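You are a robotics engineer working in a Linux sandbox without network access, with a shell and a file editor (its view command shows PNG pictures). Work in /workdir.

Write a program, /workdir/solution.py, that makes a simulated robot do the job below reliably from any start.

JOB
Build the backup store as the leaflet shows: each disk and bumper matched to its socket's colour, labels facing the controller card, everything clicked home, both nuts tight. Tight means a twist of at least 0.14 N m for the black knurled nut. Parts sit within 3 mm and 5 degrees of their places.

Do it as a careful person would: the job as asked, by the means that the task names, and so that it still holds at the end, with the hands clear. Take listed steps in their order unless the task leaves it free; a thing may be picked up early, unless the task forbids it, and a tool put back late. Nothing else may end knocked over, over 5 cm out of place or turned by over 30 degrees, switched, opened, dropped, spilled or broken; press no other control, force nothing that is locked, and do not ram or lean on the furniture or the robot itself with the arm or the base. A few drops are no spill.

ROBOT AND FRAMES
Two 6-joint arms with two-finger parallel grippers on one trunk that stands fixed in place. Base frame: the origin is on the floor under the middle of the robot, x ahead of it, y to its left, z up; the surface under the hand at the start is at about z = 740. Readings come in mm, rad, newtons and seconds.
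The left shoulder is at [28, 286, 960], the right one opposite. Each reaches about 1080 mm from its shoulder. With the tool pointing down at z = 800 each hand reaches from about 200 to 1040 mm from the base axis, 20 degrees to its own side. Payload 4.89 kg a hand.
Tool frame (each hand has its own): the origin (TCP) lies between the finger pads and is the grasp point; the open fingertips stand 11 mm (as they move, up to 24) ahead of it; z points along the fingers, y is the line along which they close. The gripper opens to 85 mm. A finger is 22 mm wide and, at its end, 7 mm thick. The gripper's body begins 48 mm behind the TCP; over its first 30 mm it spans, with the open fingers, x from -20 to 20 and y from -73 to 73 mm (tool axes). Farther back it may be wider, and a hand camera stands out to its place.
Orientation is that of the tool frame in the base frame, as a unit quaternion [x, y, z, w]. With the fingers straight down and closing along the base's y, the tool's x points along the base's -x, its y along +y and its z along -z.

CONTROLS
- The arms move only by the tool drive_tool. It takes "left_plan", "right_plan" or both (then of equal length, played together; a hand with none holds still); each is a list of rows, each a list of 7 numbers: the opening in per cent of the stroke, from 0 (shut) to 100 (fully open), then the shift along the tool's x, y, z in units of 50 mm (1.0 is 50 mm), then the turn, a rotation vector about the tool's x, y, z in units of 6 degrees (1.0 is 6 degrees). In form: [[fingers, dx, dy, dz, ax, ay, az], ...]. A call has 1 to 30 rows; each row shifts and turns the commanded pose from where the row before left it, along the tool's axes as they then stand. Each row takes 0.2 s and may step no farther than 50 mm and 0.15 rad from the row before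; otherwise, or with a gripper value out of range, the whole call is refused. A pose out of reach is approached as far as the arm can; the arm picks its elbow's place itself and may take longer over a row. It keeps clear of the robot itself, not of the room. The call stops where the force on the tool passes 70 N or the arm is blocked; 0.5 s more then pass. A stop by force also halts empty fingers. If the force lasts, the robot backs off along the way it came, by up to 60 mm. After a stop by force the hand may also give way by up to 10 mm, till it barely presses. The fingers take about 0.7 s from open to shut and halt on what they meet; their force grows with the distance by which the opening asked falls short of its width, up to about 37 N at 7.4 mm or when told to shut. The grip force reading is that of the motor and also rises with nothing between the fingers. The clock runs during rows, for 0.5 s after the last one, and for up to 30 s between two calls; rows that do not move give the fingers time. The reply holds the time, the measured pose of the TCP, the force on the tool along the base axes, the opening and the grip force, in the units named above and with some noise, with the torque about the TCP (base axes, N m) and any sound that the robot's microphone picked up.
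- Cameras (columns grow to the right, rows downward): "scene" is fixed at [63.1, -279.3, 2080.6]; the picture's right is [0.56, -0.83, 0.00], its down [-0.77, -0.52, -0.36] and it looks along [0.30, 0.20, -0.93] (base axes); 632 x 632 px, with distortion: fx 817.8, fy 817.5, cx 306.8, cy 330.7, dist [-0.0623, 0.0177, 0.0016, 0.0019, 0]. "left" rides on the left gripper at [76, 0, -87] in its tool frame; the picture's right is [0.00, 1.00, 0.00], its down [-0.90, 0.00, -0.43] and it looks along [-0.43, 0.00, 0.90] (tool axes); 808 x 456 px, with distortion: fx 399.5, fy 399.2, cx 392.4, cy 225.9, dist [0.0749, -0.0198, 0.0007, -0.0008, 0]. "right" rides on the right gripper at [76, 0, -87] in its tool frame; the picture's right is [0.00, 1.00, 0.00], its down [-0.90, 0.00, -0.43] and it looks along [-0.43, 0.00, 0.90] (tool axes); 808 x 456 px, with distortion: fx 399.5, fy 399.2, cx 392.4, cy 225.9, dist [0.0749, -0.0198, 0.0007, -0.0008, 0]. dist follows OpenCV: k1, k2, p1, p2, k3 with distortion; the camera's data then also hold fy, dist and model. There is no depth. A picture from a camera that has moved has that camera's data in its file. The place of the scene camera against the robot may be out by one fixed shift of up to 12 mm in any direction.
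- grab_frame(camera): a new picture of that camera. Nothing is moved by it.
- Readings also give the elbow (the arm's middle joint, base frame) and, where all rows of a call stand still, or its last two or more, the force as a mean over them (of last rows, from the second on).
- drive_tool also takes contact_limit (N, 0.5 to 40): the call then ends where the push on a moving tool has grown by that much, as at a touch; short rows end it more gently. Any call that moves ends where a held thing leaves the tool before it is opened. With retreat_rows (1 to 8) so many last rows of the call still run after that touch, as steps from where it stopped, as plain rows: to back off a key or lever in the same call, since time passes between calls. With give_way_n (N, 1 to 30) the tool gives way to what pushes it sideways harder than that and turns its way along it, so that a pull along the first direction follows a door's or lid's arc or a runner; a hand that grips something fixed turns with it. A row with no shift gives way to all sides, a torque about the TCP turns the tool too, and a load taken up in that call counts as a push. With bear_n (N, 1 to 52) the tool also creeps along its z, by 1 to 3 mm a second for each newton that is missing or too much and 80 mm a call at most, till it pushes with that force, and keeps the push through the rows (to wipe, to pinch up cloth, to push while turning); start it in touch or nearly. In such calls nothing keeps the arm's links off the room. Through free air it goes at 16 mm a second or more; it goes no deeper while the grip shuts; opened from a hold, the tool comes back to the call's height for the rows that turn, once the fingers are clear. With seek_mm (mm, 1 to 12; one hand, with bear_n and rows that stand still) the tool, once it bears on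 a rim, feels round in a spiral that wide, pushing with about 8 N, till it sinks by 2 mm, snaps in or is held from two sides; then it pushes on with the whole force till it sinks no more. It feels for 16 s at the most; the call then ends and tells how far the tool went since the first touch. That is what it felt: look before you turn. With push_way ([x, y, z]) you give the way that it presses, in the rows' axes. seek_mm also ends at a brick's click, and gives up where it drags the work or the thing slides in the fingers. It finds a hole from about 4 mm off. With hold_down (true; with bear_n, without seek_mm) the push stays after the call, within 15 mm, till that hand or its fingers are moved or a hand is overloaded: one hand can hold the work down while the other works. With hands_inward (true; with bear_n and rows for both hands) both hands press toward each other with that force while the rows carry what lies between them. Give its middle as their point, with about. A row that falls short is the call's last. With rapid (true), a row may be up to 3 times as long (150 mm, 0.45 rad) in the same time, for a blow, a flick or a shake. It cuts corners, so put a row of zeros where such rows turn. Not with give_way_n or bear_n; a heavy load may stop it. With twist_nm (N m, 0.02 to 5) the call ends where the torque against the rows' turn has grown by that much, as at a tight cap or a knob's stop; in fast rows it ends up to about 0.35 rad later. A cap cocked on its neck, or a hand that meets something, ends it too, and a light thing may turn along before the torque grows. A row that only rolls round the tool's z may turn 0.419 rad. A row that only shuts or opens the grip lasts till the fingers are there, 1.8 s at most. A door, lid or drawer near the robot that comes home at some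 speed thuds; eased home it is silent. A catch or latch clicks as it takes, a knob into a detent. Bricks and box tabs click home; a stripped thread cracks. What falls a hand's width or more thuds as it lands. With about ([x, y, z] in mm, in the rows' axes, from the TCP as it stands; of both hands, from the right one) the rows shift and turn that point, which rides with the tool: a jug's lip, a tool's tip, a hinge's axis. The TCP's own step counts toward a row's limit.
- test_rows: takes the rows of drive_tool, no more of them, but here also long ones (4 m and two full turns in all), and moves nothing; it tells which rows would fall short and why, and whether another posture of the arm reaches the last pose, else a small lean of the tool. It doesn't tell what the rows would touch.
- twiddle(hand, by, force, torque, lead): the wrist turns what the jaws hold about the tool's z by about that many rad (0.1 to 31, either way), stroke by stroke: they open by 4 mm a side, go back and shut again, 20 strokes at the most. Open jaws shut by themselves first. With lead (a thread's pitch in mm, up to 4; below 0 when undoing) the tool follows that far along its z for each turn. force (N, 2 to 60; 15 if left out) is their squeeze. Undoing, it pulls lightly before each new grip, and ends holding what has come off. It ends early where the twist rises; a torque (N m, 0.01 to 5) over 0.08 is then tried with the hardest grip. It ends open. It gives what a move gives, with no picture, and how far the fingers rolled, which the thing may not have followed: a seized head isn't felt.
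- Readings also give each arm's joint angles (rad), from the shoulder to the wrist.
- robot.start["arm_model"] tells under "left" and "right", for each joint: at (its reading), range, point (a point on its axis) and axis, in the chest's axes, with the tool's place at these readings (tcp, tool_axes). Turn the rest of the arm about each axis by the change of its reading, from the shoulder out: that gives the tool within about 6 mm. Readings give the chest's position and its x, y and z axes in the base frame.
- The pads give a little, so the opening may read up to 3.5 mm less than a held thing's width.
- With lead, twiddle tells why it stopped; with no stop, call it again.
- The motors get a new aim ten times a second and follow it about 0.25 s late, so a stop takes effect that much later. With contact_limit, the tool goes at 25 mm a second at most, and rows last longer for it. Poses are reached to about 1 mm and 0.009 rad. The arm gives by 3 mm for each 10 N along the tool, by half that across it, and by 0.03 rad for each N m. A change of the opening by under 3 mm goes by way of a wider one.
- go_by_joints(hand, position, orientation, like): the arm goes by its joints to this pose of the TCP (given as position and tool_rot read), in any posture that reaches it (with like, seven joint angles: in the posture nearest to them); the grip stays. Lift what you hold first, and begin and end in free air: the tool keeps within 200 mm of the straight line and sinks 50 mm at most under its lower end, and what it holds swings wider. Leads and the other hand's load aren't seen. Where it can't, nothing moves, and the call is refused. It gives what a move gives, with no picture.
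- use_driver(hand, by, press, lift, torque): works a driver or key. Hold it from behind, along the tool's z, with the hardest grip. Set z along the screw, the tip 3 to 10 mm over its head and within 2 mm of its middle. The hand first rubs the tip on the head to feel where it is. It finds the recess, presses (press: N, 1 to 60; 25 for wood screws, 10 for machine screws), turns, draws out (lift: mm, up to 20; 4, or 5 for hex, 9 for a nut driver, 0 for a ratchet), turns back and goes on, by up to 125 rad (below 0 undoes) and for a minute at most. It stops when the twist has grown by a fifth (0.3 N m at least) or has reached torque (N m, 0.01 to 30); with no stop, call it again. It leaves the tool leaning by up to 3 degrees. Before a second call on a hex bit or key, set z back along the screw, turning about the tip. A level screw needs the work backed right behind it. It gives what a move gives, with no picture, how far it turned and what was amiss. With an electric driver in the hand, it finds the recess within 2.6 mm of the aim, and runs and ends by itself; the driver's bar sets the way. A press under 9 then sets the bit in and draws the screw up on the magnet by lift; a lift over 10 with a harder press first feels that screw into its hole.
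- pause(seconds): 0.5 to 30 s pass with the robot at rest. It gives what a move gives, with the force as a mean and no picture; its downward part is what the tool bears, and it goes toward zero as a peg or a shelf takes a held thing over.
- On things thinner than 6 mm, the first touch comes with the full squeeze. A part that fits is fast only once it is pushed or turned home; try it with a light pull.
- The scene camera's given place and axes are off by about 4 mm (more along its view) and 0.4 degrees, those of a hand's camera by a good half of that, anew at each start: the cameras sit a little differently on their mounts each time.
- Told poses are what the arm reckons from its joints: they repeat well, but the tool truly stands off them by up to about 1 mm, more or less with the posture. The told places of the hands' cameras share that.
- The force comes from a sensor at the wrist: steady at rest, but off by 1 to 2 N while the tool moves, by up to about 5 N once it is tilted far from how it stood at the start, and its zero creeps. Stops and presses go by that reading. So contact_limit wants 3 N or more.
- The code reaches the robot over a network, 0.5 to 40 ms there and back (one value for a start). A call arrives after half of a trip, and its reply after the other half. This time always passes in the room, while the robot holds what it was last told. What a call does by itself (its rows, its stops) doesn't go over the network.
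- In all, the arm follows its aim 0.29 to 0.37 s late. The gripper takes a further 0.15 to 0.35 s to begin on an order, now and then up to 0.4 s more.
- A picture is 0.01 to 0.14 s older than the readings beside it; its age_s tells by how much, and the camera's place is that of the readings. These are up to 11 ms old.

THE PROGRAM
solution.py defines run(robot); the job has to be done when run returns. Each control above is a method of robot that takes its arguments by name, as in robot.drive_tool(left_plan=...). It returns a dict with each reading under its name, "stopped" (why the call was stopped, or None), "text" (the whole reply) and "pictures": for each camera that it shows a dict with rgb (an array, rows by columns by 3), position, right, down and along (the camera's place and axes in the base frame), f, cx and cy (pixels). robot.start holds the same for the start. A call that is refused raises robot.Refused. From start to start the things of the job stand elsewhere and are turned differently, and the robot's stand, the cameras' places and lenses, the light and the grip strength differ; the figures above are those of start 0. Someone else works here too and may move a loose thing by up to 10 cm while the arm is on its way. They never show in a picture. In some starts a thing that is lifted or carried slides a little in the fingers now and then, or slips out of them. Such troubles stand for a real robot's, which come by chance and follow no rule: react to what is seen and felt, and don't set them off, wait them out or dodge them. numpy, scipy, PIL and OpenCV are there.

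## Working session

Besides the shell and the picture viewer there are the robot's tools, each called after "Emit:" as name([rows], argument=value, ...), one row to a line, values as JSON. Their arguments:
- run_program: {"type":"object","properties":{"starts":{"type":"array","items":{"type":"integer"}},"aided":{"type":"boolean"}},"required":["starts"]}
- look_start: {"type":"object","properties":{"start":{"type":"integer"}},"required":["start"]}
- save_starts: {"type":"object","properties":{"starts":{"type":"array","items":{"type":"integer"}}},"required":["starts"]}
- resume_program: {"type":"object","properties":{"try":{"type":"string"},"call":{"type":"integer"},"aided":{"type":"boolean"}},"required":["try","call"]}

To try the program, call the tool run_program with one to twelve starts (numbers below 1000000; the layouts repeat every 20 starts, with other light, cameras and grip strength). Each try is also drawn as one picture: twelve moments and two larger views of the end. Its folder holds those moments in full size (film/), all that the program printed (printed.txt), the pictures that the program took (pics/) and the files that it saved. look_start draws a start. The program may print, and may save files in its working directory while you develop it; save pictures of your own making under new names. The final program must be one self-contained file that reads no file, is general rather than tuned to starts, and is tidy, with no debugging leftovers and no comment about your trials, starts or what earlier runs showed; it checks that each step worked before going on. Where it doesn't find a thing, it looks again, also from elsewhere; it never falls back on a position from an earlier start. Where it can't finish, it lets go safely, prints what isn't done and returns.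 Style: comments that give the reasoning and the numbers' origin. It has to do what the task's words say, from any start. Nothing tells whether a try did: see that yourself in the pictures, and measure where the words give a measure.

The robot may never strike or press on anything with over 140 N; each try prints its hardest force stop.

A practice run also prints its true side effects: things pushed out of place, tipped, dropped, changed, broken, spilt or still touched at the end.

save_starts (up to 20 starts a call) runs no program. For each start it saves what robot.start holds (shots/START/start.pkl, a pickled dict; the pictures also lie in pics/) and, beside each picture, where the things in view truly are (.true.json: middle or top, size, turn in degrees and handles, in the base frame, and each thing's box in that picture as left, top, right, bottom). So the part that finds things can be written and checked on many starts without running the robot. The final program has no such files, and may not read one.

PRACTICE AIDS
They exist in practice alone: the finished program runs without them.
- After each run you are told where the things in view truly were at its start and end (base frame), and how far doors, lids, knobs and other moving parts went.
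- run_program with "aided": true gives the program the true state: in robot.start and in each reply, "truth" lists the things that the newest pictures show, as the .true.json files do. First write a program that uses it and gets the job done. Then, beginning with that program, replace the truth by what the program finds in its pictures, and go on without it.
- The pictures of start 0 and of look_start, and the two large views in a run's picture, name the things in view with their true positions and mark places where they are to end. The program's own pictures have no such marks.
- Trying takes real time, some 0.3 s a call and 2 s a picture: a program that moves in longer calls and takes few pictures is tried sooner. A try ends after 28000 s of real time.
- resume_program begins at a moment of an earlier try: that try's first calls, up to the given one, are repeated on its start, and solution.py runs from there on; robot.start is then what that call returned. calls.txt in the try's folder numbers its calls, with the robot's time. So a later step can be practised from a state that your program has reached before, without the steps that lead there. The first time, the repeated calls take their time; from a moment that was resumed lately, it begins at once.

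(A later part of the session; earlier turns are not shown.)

View /workdir/runs/011_start2/film.png

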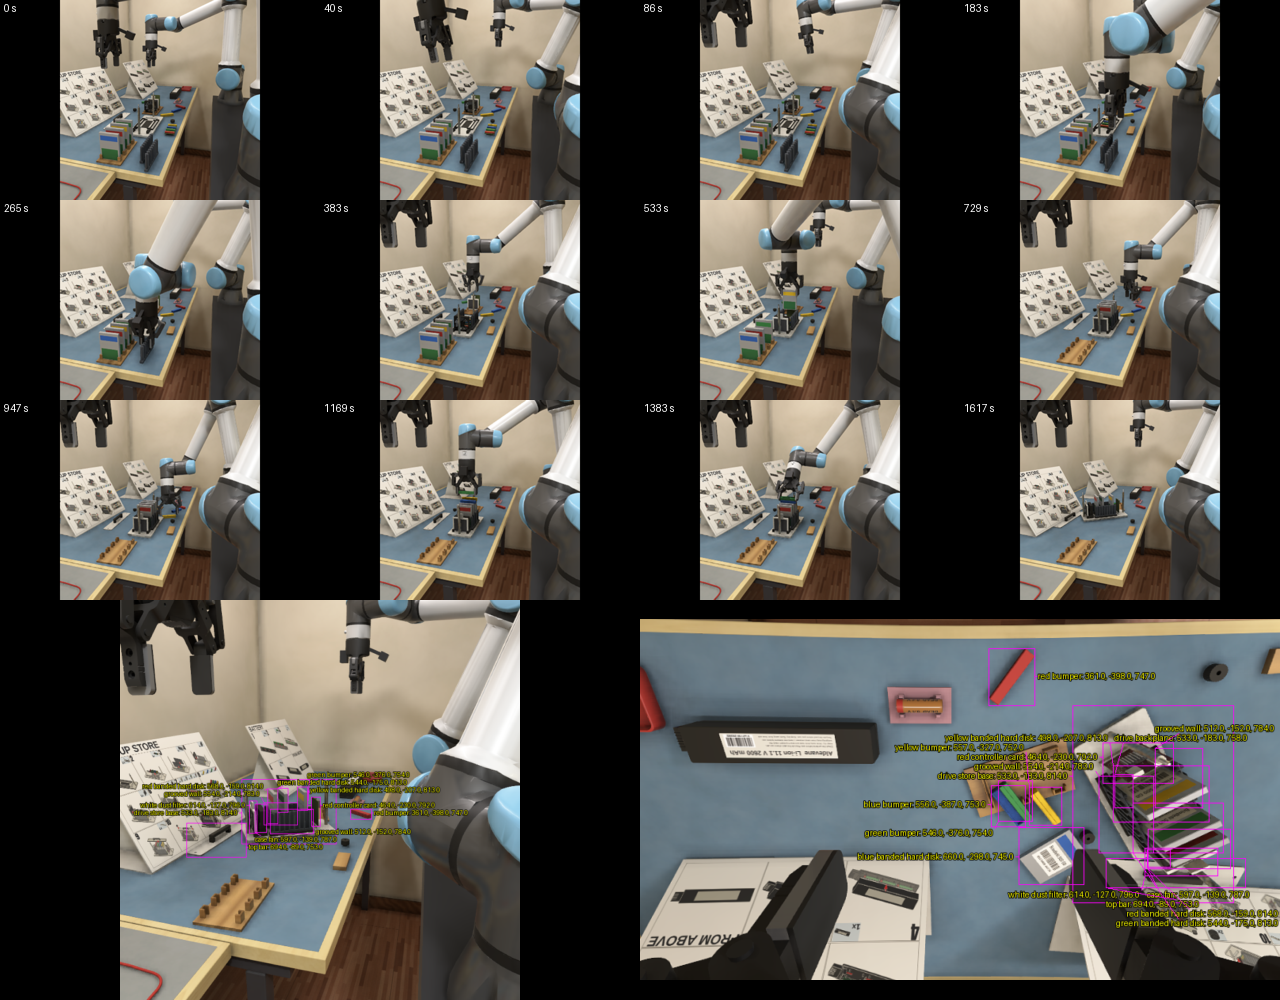

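```bash
cd /workdir && wc -l src/*.py dev/*.py && cat src/a_core.py src/b_shapes.py
```

```text
    72 src/a_core.py
   149 src/b_shapes.py
   225 src/c_vision.py
    90 src/d_parts.py
   193 src/e_search.py
   161 src/f_hand.py
   123 src/g_holds.py
   137 src/h_scene.py
   139 src/i_arms.py
   254 src/j_job.py
    26 dev/cal1.py
    19 dev/cal2.py
    23 dev/cal3.py
    33 dev/cal4.py
    26 dev/col.py
    15 dev/col2.py
    12 dev/col3.py
    38 dev/ds.py
   143 dev/dv.py
    16 dev/e1.py
    47 dev/e2.py
    39 dev/e3.py
    22 dev/e4.py
   103 dev/e5.py
   133 dev/e6.py
   177 dev/e7.py
    38 dev/e8.py
    35 dev/geo.py
    17 dev/h1.py
    19 dev/p1.py
    10 dev/p2.py
    20 dev/reach.py
    98 dev/rec.py
    30 dev/s1.py
    23 dev/s2.py
    18 dev/s3.py
    14 dev/s4.py
     6 dev/show.py
     7 dev/t1.py
     9 dev/t2.py
    23 dev/t3.py
     3 dev/t4.py
    11 dev/t5.py
     9 dev/t6.py
    20 dev/vw.py
     8 dev/w1.py
    12 dev/w2.py
    10 dev/w3.py
    61 dev/xlib.py
  2916 total
import dataclasses
import functools
import itertools

import cv2
import numpy as np
from scipy.spatial.transform import Rotation
from scipy.stats import theilslopes


# ------------------------------------------------------------------ poses
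# A pose is a 4 x 4 matrix, in mm. Angles are in degrees unless a name says otherwise.

def pose(position=(0, 0, 0), turn=(0, 0, 0)):
    """The pose with this place and this rotation vector (degrees)."""
    T = np.eye(4)
    T[:3, :3] = cv2.Rodrigues(np.radians(np.asarray(turn, float)))[0]
    T[:3, 3] = position
    return T


def shift(x=0., y=0., z=0.):
    return pose((x, y, z))


def spin(yaw):
    return pose(turn=(0, 0, yaw))


def inv(T):
    out = np.eye(4)
    out[:3, :3] = T[:3, :3].T
    out[:3, 3] = -T[:3, :3].T @ T[:3, 3]
    return out


def apply(T, points):
    return np.asarray(points, float) @ T[:3, :3].T + T[:3, 3]


def turn_of(T):
    return Rotation.from_matrix(T[:3, :3]).as_rotvec(degrees=True)


def yaw_of(T):
    return np.degrees(np.arctan2(T[1, 0], T[0, 0]))


def tilt_of(T):
    return np.degrees(np.arccos(np.clip(T[2, 2], -1, 1)))


def raised(T, z):
    """T at another height."""
    return shift(z=z - T[2, 3]) @ T


def wrap(angle):
    return (angle + 180.) % 360. - 180.


def norm(v):
    return np.linalg.norm(v, axis=-1)


def unit(v):
    return v / np.maximum(norm(v), 1e-9)[..., None]


def nudged(T, x, pivot):
    """T shifted by x[:3] and turned by x[3:] about the pivot, all in the frame that T maps into."""
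    return shift(*(pivot + x[:3])) @ pose(turn=x[3:6]) @ shift(*-pivot) @ T


# ------------------------------------------------------------------ shapes

BENCH_Z = 740.

# How the upward faces look once a picture is scaled so that the bench has its colour below.
PAINT = dict(bench=(100, 135, 165), white=(185, 203, 211), black=(53, 56, 55), mat=(62, 66, 67), slate=(57, 66, 75),
             silver=(175, 194, 206), steel=(165, 176, 172), paper=(184, 199, 200), wood=(155, 135, 100),
             board=(52, 92, 62), olive=(84, 108, 68), maroon=(80, 49, 47), red=(165, 70, 66), green=(73, 147, 90),
             blue=(63, 110, 188), yellow=(204, 192, 63), knurl=(66, 69, 67), unknown=(0, 0, 0))
PAINT_INDEX = {name: k for k, name in enumerate(PAINT)}
PAINT_RGB = np.array(list(PAINT.values()), float)


def enter_boxes(boxes, origin, rays):
    """For rays x boxes (each a low and a high corner): where the ray enters (inf: never), and through which axis."""
    steep = 1 / np.where(np.abs(rays) < 1e-9, 1e-9, rays)[:, None]
    a, b = (boxes[:, 0] - origin) * steep, (boxes[:, 1] - origin) * steep
    first, last = np.minimum(a, b), np.maximum(a, b).min(2)
    t = first.max(2)
    return np.where((t <= last) & (last > 0), t, np.inf), first.argmax(2)


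class Shape:
    """A thing made of boxes (paint, x0, x1, y0, y1, z0, z1) and upright rods (paint, x, y, radius, z0, z1).

    Boxes under blunt are rounded or bevelled in fact: they hide things, but give no edges to measure."""

    def __init__(self, boxes=(), rods=(), blunt=(), spacing=2.5, hull=None):
        every = list(boxes) + list(blunt)
        self.boxes = np.sort(np.array([b[1:] for b in every], float).reshape(-1, 3, 2), 2).transpose(0, 2, 1)
        self.rods = np.array([r[1:] for r in rods], float).reshape(-1, 5)
        self.paints = np.array([PAINT_INDEX[p[0]] for p in every + list(rods)])
        around = [[(x - r, y - r, z0), (x + r, y + r, z1)] for x, y, r, z0, z1 in self.rods]
        self.blocks = np.r_[self.boxes, np.reshape(around, (-1, 2, 3))]
        self.bounds = np.array([self.blocks[:, 0].min(0), self.blocks[:, 1].max(0)])
        self.middle, self.spacing = self.bounds.mean(0), spacing
        self.hull = self.blocks[0] if hull is None else np.reshape(block('', *hull)[1:], (3, 2)).T
        self.corners = np.array(list(itertools.product(*self.bounds.T)))
        points, tangents = [np.zeros((0, 3))], [np.zeros((0, 3))]
        for box, axis in itertools.product(self.boxes[:len(boxes)], range(3)):
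            spans = [self.stations(*box[:, k]) if k == axis else box[:, k] for k in range(3)]
            points.append(np.reshape(list(itertools.product(*spans)), (-1, 3)))
            tangents.append(np.tile(np.eye(3)[axis], (len(points[-1]), 1)))
        for x, y, r, z0, z1 in self.rods:
            angle = np.linspace(0, 2 * np.pi, max(12, int(4 * np.pi * r / spacing)), endpoint=False)
            for z in (z0, z1):
                points.append(np.c_[x + r * np.cos(angle), y + r * np.sin(angle), np.full(len(angle), z)])
                tangents.append(np.c_[-np.sin(angle), np.cos(angle), 0 * angle])
        self.points, self.tangents = np.concatenate(points), np.concatenate(tangents)

    def stations(self, low, high):
        """Places along an edge, away from its corners."""
        if high - low < 2.5:
            return np.zeros(0)
        count = int(np.clip(round((high - low) / self.spacing), 2, 30))
        return low + (high - low) * (np.arange(count) + 1) / (count + 1)

    def distance(self, points):
        """How far points of the shape's frame lie outside it (below 0: inside); rods count as their boxes."""
        beyond = np.abs(points[:, None] - self.blocks.mean(1)) - np.ptp(self.blocks, axis=1) / 2
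        return np.min(norm(np.maximum(beyond, 0)) + np.minimum(beyond.max(2), 0), 1)

    def skin(self):
        """Points strewn evenly and in no order over the surface, with their normals and paints."""
        random = np.random.default_rng(0)
        size = np.ptp(self.blocks, axis=1)
        area = (size.prod(1)[:, None] / size).ravel()
        part, axis = np.divmod(random.choice(len(area), 8000, p=area / area.sum()), 3)
        normals = np.eye(3)[axis] * random.choice([-1, 1], (len(part), 1))
        within = np.where(normals == 0, random.uniform(-1, 1, normals.shape), normals)
        rod, flank = part >= len(self.boxes), (part >= len(self.boxes)) & (axis < 2)
        within[flank, :2] = normals[flank, :2] = unit(within[flank, :2])
        points = self.blocks[part].mean(1) + within * size[part] / 2
        bare = np.where(rod, norm(within[:, :2]) < 1.001, self.distance(points + .02 * normals) > 0)
        return points[bare], normals[bare], self.paints[part[bare]]

    def edges(self, eye):
        """Points on the edges and their directions; a rod's flanks depend on where it is seen from."""
        points, tangents = [self.points], [self.tangents]
        for x, y, r, z0, z1 in self.rods:
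            toward = np.arctan2(eye[1] - y, eye[0] - x)
            half = np.arccos(min(1., r / max(np.hypot(eye[0] - x, eye[1] - y), 1e-6)))
            z = self.stations(z0, z1)
            for angle in (toward - half, toward + half):
                points.append(np.c_[0 * z + x + r * np.cos(angle), 0 * z + y + r * np.sin(angle), z])
                tangents.append(np.tile([0., 0., 1.], (len(z), 1)))
        return np.concatenate(points), np.concatenate(tangents)

    def hit(self, origin, rays):
        """Distance, paint and normal where rays, in the shape's frame, meet it."""
        row = np.arange(len(rays))
        t, axis = enter_boxes(self.blocks, origin, rays)
        flank = np.zeros(t.shape, bool)
        for k, (x, y, r, _, _) in enumerate(self.rods, len(self.boxes)):
            o, d = origin[:2] - (x, y), rays[:, :2]
            a, b = np.maximum(np.sum(d * d, 1), 1e-12), d @ o
            root = np.sqrt(np.maximum(b * b - a * (o @ o - r * r), 0))
            enter, leave = (-b - root) / a, (-b + root) / a
            flank[:, k] = enter > t[:, k] - 1e-6
            meet = np.maximum(enter, np.minimum(t[:, k], 1e6))
            z = origin[2] + meet * rays[:, 2]
            within = (root > 0) & (meet < leave) & (np.abs(z - self.blocks[k, :, 2].mean())
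                                                    < np.ptp(self.blocks[k, :, 2]) / 2 + 1e-3)
            t[:, k] = np.where(within, meet, np.inf)
        first = t.argmin(1)
        t = t[row, first]
        normal = -np.eye(3)[axis[row, first]] * np.sign(rays)
        outward = (origin + np.minimum(t, 1e6)[:, None] * rays - self.blocks[first].mean(1)) * [1, 1, 0]
        return t, self.paints[first], np.where(flank[row, first][:, None], unit(outward), normal)


def mirrored(boxes, x=False, y=False):
    """The boxes with their mirror images in x and in y."""
    signs = itertools.product((1, -1) if x else (1,), (1, -1) if y else (1,))
    return [(p, a * x0, a * x1, b * y0, b * y1, z0, z1) for a, b in signs for p, x0, x1, y0, y1, z0, z1 in boxes]


def block(paint, length, width, z0, z1, x=0., y=0.):
    return paint, x - length / 2, x + length / 2, y - width / 2, y + width / 2, z0, z1


def fingertip(opening):
    """How far the fingertips stand ahead of the TCP: each swings on a link 57 mm long (11 mm open, 24 shut)."""
    return np.sqrt(57. ** 2 - (opening / 2 - 5.) ** 2) - 32.3


def gripper_bodies(view):
    """What the hand's own fingers hide in its picture: the pads, their backing and the links, with a margin."""
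    if view.tool is None:
        return []
    y, z = view.opening / 2, fingertip(view.opening)
    boxes = [('unknown', -12, 12, y - .3, y + 9, z - 39, z + 1), ('unknown', -10, 10, y + 6, y + 15, z - 39, z - 3),
             ('unknown', -21, 21, y - 1, y + 24, z - 60, z - 34), ('unknown', -21, 21, y, 78, z - 75, z - 42),
             ('unknown', -22, 22, -75, 75, -80, -38)]
    return [(Shape(blunt=mirrored(boxes, y=True)), view.tool)]


def overlap(shape, T, bodies):
    """The share of a shape's skin that would lie well inside other bodies or the bench."""
    points = apply(T, shape.skin[0][:200])
    within = points[:, 2] < BENCH_Z - 2
    for other, S in bodies:
        own = apply(inv(S), points)
        if np.all((own.max(0) > other.bounds[0]) & (own.min(0) < other.bounds[1])):
            within |= other.distance(own) < -.7
    return within.mean()
```

```bash
cd /workdir && cat src/c_vision.py src/d_parts.py
```

```text
# ------------------------------------------------------------------ pictures

def balanced(rgb):
    """The picture scaled so that the bench, its commonest bluish colour, has its usual one."""
    coarse = cv2.resize(rgb, None, fx=.125, fy=.125, interpolation=cv2.INTER_AREA).reshape(-1, 3).astype(float) + 1
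    blue, green = coarse[:, 2] / coarse[:, 0], coarse[:, 1] / coarse[:, 0]
    bench = coarse[(blue > 1.1) & (blue < 2.6) & (green > 1.08) & (coarse[:, 2] > .9 * coarse[:, 1])
                   & (coarse[:, 1] > 55)]
    if len(bench) < 50:
        return rgb.astype(np.float32)
    tint = np.median(bench / bench[:, 1:2], 0)
    return (rgb * (PAINT['bench'] / (tint * np.percentile(bench[:, 1], 60)))).astype(np.float32)


class View:
    """One picture of a hand camera, with the camera's pose and the hand's pose and opening."""

    def __init__(self, picture, hand=None, tool=None, opening=85.):
        self.hand, self.tool, self.opening = hand, tool, opening
        self.told = np.eye(4)
        axes = np.array([picture['right'], picture['down'], picture['along']], float).T
        self.told[:3, :3] = Rotation.from_matrix(axes).as_matrix()
        self.told[:3, 3] = picture['position']
        self.camera = self.told
        self.focal = np.array([picture['f'], picture.get('fy', picture['f'])], float)
        self.centre = np.array([picture['cx'], picture['cy']], float)
        self.dist = np.array(picture.get('dist', np.zeros(5)), float)
        self.raw = np.asarray(picture['rgb'])
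        self.image = balanced(self.raw)
        self.size = np.array(self.image.shape[1::-1])

    def evidence(self):
        return Evidence(self)

    def pixels(self, in_camera):
        """Where points given in the camera's frame show (OpenCV's lens model)."""
        depth = np.maximum(in_camera[..., 2], 1.)
        x, y = np.clip(in_camera[..., 0] / depth, -1.6, 1.6), np.clip(in_camera[..., 1] / depth, -1.2, 1.2)
        k1, k2, p1, p2, k3 = self.dist
        r = x * x + y * y
        gain = 1 + r * (k1 + r * (k2 + r * k3))
        return self.centre + self.focal * np.stack([x * gain + 2 * p1 * x * y + p2 * (r + 2 * x * x),
                                                    y * gain + p1 * (r + 2 * y * y) + 2 * p2 * x * y], -1)

    def project(self, points):
        return self.pixels(apply(inv(self.camera), points))

    def rays(self, pixels):
        """Unit rays through pixels, in the base frame."""
        K = np.array([[self.focal[0], 0, self.centre[0]], [0, self.focal[1], self.centre[1]], [0, 0, 1]])
        flat = cv2.undistortPoints(np.asarray(pixels, float).reshape(-1, 1, 2), K, self.dist)[:, 0]
        return unit(np.c_[flat, np.ones(len(flat))]) @ self.camera[:3, :3].T

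    def inside(self, pixels, margin=2):
        return np.all((pixels >= margin) & (pixels <= self.size - 1 - margin), -1)

    def sample(self, pixels, image=None):
        """Interpolated values at an array of pixels of any shape."""
        image = self.image if image is None else image
        flat = pixels.reshape(-1, 2).astype(np.float32)
        grid = np.resize(flat, (len(flat) // 1024 + 1, 1024, 2))        # remap takes under 32767 a side
        out = cv2.remap(image, grid, None, cv2.INTER_LINEAR, borderMode=cv2.BORDER_REPLICATE)
        return out.reshape(-1, *image.shape[2:])[:len(flat)].reshape(*pixels.shape[:-1], *image.shape[2:])


# ------------------------------------------------------------------ fitting shapes to edges

def cast(bodies, origin, rays):
    """Distance, paint, face normal and number of what each ray meets first among (shape, pose) pairs (bench: -1)."""
    depth = np.where(rays[:, 2] < -1e-3, (BENCH_Z - origin[2]) / np.minimum(rays[:, 2], -1e-3), 1e4) + .3
    paint, body = np.full(len(rays), PAINT_INDEX['bench']), np.full(len(rays), -1)
    normal = np.tile([0., 0., 1.], (len(rays), 1))
    for k, (shape, T) in enumerate(bodies):
        o, d = apply(inv(T), origin), rays @ T[:3, :3]
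        near = np.flatnonzero(np.isfinite(enter_boxes(shape.bounds[None], o, d)[0][:, 0]))
        if len(near):
            t, p, n = shape.hit(o, d[near])
            first = t < depth[near]
            chosen = near[first]
            depth[chosen], paint[chosen], normal[chosen], body[chosen] = t[first], p[first], n[first] @ T[:3, :3].T, k
    return depth, paint, normal, body


def shaded(paint, normal):
    """The colour to expect: the light comes from above, so upright faces show about 0.6 as bright."""
    return PAINT_RGB[paint] * (.6 + .4 * np.maximum(normal[:, 2], -.3))[:, None]


class Outline:
    """The points of a shape's edges that a view should show, each with the change of colour across it."""

    def __init__(self, view, shape, T, others, reach, clear=2.5):
        self.view = view
        eye = view.camera[:3, 3]
        points, tangents = shape.edges(apply(inv(T), eye))
        world = apply(T, points)
        at = view.project(world)
        along = view.project(apply(T, points + tangents)) - at
        end_on = norm(along) * norm(world - eye) / view.focal[0] < .15
        keep = view.inside(at, 4) & ~end_on & ((world - eye) @ view.camera[:3, 2] > 20)
        points, world, at, along = points[keep], world[keep], at[keep], unit(along[keep])
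        across = along[:, ::-1] * [1, -1]
        self.points, self.at, self.across, self.change = points, at, across, np.zeros((len(at), 3))
        if not len(at):
            return
        bodies = [(shape, T)] + list(others) + gripper_bodies(view)
        steps = np.array([-clear, -.8, .8, clear])
        rays = np.r_[unit(world - eye), view.rays(at + steps[:, None, None] * across)]
        depth, paint, normal, body = cast(bodies, eye, rays)
        colour = shaded(paint, normal).reshape(5, -1, 3)
        paint, own = paint.reshape(5, -1), body.reshape(5, -1) == 0
        # What lies behind the shape is taken from the picture, just beyond where the edge is sought.
        for side, near, far in ((-1, 2, 1), (1, 3, 4)):
            behind = view.sample(at + side * (reach + np.array([1., 2.]))[:, None, None] * across).mean(0)
            colour[near][~own[near]] = behind[~own[near]]
            colour[far][~own[far]] = behind[~own[far]]
        change = colour[3] - colour[2]
        # A second edge close by would pull the measure toward itself, unless it is much the fainter one.
        crowd = np.maximum(norm(colour[1] - colour[2]), norm(colour[4] - colour[3]))
        hidden = (paint == PAINT_INDEX['unknown']) & (own | (body.reshape(5, -1) > len(others)))
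        keep = ((depth[:len(at)] > norm(world - eye) - 1.) & (norm(change) > 18) & (crowd < .45 * norm(change))
                & ~hidden.any(0) & (own[2] | own[3]))
        self.points, self.at, self.across, self.change = points[keep], at[keep], across[keep], change[keep]

    def profile(self, reach):
        """Offsets across each edge (px) and how steeply the picture changes there in the expected way."""
        offsets = np.arange(-reach - 1, reach + 1.01, .5)
        along = self.across[:, ::-1] * [-1, 1]
        pixels = (self.at[:, None, None] + offsets[None, :, None, None] * self.across[:, None, None]
                  + np.array([-2, -.7, .7, 2])[None, None, :, None] * along[:, None, None])
        level = np.einsum('nkc,nc->nk', self.view.sample(pixels).mean(2), unit(self.change))
        return offsets[1:-1], level[:, 2:] - level[:, :-2]

    def match(self, reach):
        """Find each edge within reach px: sets found (pixels) and weight (0 where none shows)."""
        self.found, self.weight = self.at, np.zeros(len(self.at))
        if not len(self.at):
            return self
        offsets, slope = self.profile(reach)
        middle = slope[:, 1:-1]
        peak = (middle >= slope[:, :-2]) & (middle > slope[:, 2:])
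        # A blurred edge climbs by about 0.4 of its step per px; steeper ones are no likelier to be ours.
        usual = .4 * norm(self.change)[:, None]
        merit = peak * np.minimum(middle, usual) * np.exp(-.5 * (offsets[1:-1] / reach) ** 2)
        best, row = merit.argmax(1) + 1, np.arange(len(slope))
        before, top, after = slope[row, best - 1], slope[row, best], slope[row, best + 1]
        fine = np.clip(.5 * (before - after) / np.minimum(before - 2 * top + after, -1e-6), -1, 1)
        self.found = self.at + (offsets[best] + .5 * fine)[:, None] * self.across
        shows = (merit.max(1) > 0) & (top > np.maximum(3., .18 * usual[:, 0]))
        self.weight = shows * np.clip(top / 20., .2, 1.)
        return self

    def misses(self, in_camera):
        """Distance (px) from each edge, with the shape at this pose in the camera's frame, to the one found."""
        return np.sum((self.view.pixels(apply(in_camera, self.points)) - self.found) * self.across, 1)


def solve(misses, weight, x, sigma, scale):
    """Robust least squares (Tukey's weights, cut off at scale px), with x drawn to 0 by its spread sigma.

    An edge point counts as good to 0.6 px: neighbours share their errors."""
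    free = np.flatnonzero(sigma > 0)
    x = x.copy()
    for cut in (2.5 * scale, 1.5 * scale, scale, scale):
        r = misses(x)
        J = np.array([(misses(x + 1e-3 * np.eye(len(x))[k]) - r) / 1e-3 for k in free]).T
        w = weight * np.maximum(1 - (r / cut) ** 2, 0) ** 2 / .6 ** 2
        H = J.T @ (w[:, None] * J) + np.diag(sigma[free] ** -2.)
        x[free] -= np.linalg.solve(H, J.T @ (w * r) + x[free] / sigma[free] ** 2)
    return x


class Fit:
    """A shape's pose refined on the edges in some views.

    sigma is how far the guess may be off: mm along, then degrees about, the axes of frame (0: not at all).
    riders are further shapes, with their poses in the shape's frame, that move with it.
    share is the part of the expected edge points that were found within 1 px."""

    def __init__(self, views, shape, guess, sigma, others=(), reaches=(6, 3, 1.5), frame=np.eye(4), riders=()):
        sigma = np.asarray(sigma, float)
        pivot = apply(inv(frame) @ guess, shape.middle)
        members = [(shape, np.eye(4))] + list(riders)

        def placed(x):
            return frame @ nudged(inv(frame) @ guess, x, pivot)

        def misses(x):
            T = placed(x)
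            return np.concatenate([o.misses(inv(o.view.camera) @ T @ S) for o, S in self.outlines])

        x = np.zeros(6)
        for reach in reaches:
            bodies = [(member, placed(x) @ S) for member, S in members]
            self.outlines = [(Outline(v, *bodies[k], bodies[:k] + bodies[k + 1:] + list(others), reach).match(reach), S)
                             for v in views for k, (_, S) in enumerate(members)]
            weight = np.concatenate([o.weight for o, _ in self.outlines])
            x = solve(misses, weight, x, sigma, max(.5 * reach, 1.))
        self.pose, self.expected = placed(x), len(weight)
        self.share = np.sum((np.abs(misses(x)) < 1) & (weight > 0)) / (self.expected + 10)      # few edges prove little


def calibrate(views, base, mount):
    """The camera's true place on the hand and the base's pose, from views of the base from several sides."""
    sigma = np.array([3, 3, .1, .05, .05, 2] + [3, 3, 3, .5, .5, .5])       # the base lies flat on the bench

    def placed(x):
        return nudged(base, x[:6], base[:3, 3]), mount @ pose(x[6:9], x[9:])

    def misses(x):
        T, camera = placed(x)
        return np.concatenate([o.misses(inv(o.view.tool @ camera) @ T) for o in outlines])

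    x = np.zeros(12)
    for reach in (8, 4, 2, 1.5, None):
        for view in views:
            view.camera = view.tool @ placed(x)[1]
        if reach:
            outlines = [Outline(v, BASE, placed(x)[0], (), reach).match(reach) for v in views]
            weight = np.concatenate([o.weight for o in outlines])
            x = solve(misses, weight, x, sigma, max(.5 * reach, 1.))
    return *placed(x), np.mean((np.abs(misses(x)) < 1) & (weight > 0))


# ------------------------------------------------------------------ the parts
# Sizes are measured in the hand cameras' pictures. Each part's origin is the middle of its foot, and its x points
# the way the base's x does once it is seated: from the fan toward the card.

PLATE = 12.                                     # the base plate's thickness
POST_X, POST_SHOULDER, POST_TOP = 114., 132., 147.
WALL_Y, FAN_X, FILTER_X, CARD_X = 37.4, -78., -98., 80.
SOCKET_X = dict(red=-42., green=-14., blue=14., yellow=42.)


def fence(x0, x1, y0, y1, height, outer):
    """A piece of a black guide on the base, 3 mm thick; its top slopes in, leaving 1 mm along the outer side."""
    rim = dict(x0=(x0, x0 + 1, y0, y1), x1=(x1 - 1, x1, y0, y1), y0=(x0, x1, y0, y0 + 1), y1=(x0, x1, y1 - 1, y1))
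    return [('black', x0, x1, y0, y1, PLATE, PLATE + height - 1.5),
            ('black', *rim[outer], PLATE + height - 1.5, PLATE + height)]


def bracket(x, width):
    """The U-shaped guide at one side of the fan or the filter."""
    x0, x1 = x - width / 2 - 3.4, x + width / 2 + 3.4
    return (fence(x0, x0 + 3, 28.5, 38.4, 12.6, 'x0') + fence(x1 - 3, x1, 28.5, 38.4, 12.6, 'x1')
            + fence(x0, x1, 35.4, 38.4, 12.6, 'y1'))


BASE = Shape(
    [block('white', 247.4, 107.4, 0, PLATE), block('mat', 92, 34, PLATE, 13.3)]
    + mirrored(fence(-62.3, 62.3, 28.1, 31.1, 5.3, 'y0') + fence(-62.3, 62.3, 43.7, 46.7, 5.3, 'y1')
               + bracket(FAN_X, 15) + bracket(FILTER_X, 6), y=True)
    + mirrored(fence(59.3, 62.3, 28.1, 46.7, 5.3, 'x1') + fence(52.4, 55.4, 15.5, 25.4, 4.6, 'x1')
               + fence(45.5, 55.4, 22.4, 25.4, 4.6, 'y1'), x=True, y=True),
    rods=[('steel', x, 0, *size) for x in (-POST_X, POST_X)
          for size in ((4.9, PLATE, POST_SHOULDER), (2.4, POST_SHOULDER, POST_TOP))],
    blunt=[block('unknown', 8, 63, PLATE, 21, CARD_X), block('unknown', 248.4, 108.4, 0, 1)]
    + mirrored([('unknown', 118, 124.2, 48, 54.2, 0, PLATE + .2)], x=True, y=True))

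# The base as it shows from afar, where its thin guides and posts are no help.
FAR_BASE = Shape([block('white', 247.4, 107.4, 0, PLATE), block('mat', 92, 34, PLATE, 13.3)],
                 blunt=mirrored([('unknown', -106, 106, 22, 48, PLATE, 13)], y=True))

BACKPLANE = Shape([block('board', 103.8, 43.8, 0, 1.6)]
                  + [block(colour, 8.9, 41.9, 1.6, 8.5, x) for colour, x in SOCKET_X.items()],
                  blunt=[block('unknown', 3, 32, 8.5, 8.55, x) for x in SOCKET_X.values()])

WALL = Shape([block('slate', 117.6, 12, 0, 8.5), block('slate', 117.4, 3.3, 8.5, 60.3), block('slate', 117.4, 1, 60.3, 62)]
             + [block('slate', *size, x + side * 7.4) for x in SOCKET_X.values() for side in (-1, 1)
                for size in ((3.7, 11.8, 8.5, 59.4), (1, 11.5, 59.4, 62))], hull=(117.6, 12, 0, 62))

FAN = Shape([block('black', 15.2, 69.6, 0, 69.6)],
            blunt=[block('unknown', 15.3, 62, 10, 60), block('unknown', 15.3, 50, 4, 66),
                   block('black', 15.4, 16, 25, 45), block('paper', .1, 10, 25.5, 44.5, 7.7)])

FILTER = Shape([block('white', 6, 70.3, 0, 69), block('white', 3.6, 24, 69, 88), block('mat', 6.1, 59.8, 7.5, 64)],
               blunt=[block('unknown', 6.2, 3, 7.5, 64)])

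CARD = Shape([block('olive', 1.6, 56.4, 0, 80), block('maroon', .1, 56.4, 5, 80, .8)]
             + [block('white', 6.1, 14.1, 63, 80, 3.85, y) for y in (-14.1, 14.1)],
             blunt=[block('unknown', 6, 25, 27, 52, 3.8), block('unknown', 1.8, 56.5, 0, 6)])


def disk_shape(colour):
    return Shape([block('silver', 9.55, 70.3, 0, 99.5), block(colour, 9.65, 62, 72, 89.2),
                  block('board', .1, 60.3, 1, 41, -4.8)], blunt=[block('paper', .1, 59, 20, 67, 4.8)])


def racked_disk_shape(colour):
    """A disk among its neighbours in the rack, which hide its lower part."""
    return Shape([block('silver', 9.55, 70.3, 0, 99.5), block(colour, 9.65, 62, 72, 89.2)],
                 blunt=[block('unknown', 9.7, 70.4, 0, 70)])


def bumper_shape(colour):
    return Shape([block(colour, 15.3, 75.8, 0, 13.7)])


BAR = Shape([block('white', 248, 44, 0, 4.2), block('black', 89.8, 12, 18, 25.2)]
            + [block('black', 9.8, 12, 4.2, 18, x) for x in (-40, 40)],
            blunt=mirrored([('unknown', 118, 124.2, 16, 22.2, 0, 4.3)], x=True, y=True),
            rods=[('black', x, 0, 2.8, 4.2, 4.25) for x in (-POST_X, POST_X)])

NUT = Shape(rods=[('knurl', 0, 0, 10.8, 0, 17)], spacing=2.)

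# The wooden stands on which parts wait; they matter only as things to keep clear of.
RACK_FLOOR = 6.
DISK_RACK = Shape(blunt=[block('wood', 168, 90, 0, 6)]
                  + mirrored([block('wood', 16, 10, 6, 20, x, 34) for x in (21, 63)], x=True, y=True))
FAN_RACK = Shape(blunt=[block('wood', 160, 90, 0, 6)]
                 + mirrored([block('wood', 22, 10, 6, 20, 54, 34), block('wood', 13, 10, 6, 20, 0, 34)], x=True, y=True))
BLOCK = Shape(blunt=[block('wood', 80, 30, 0, 10)])
```

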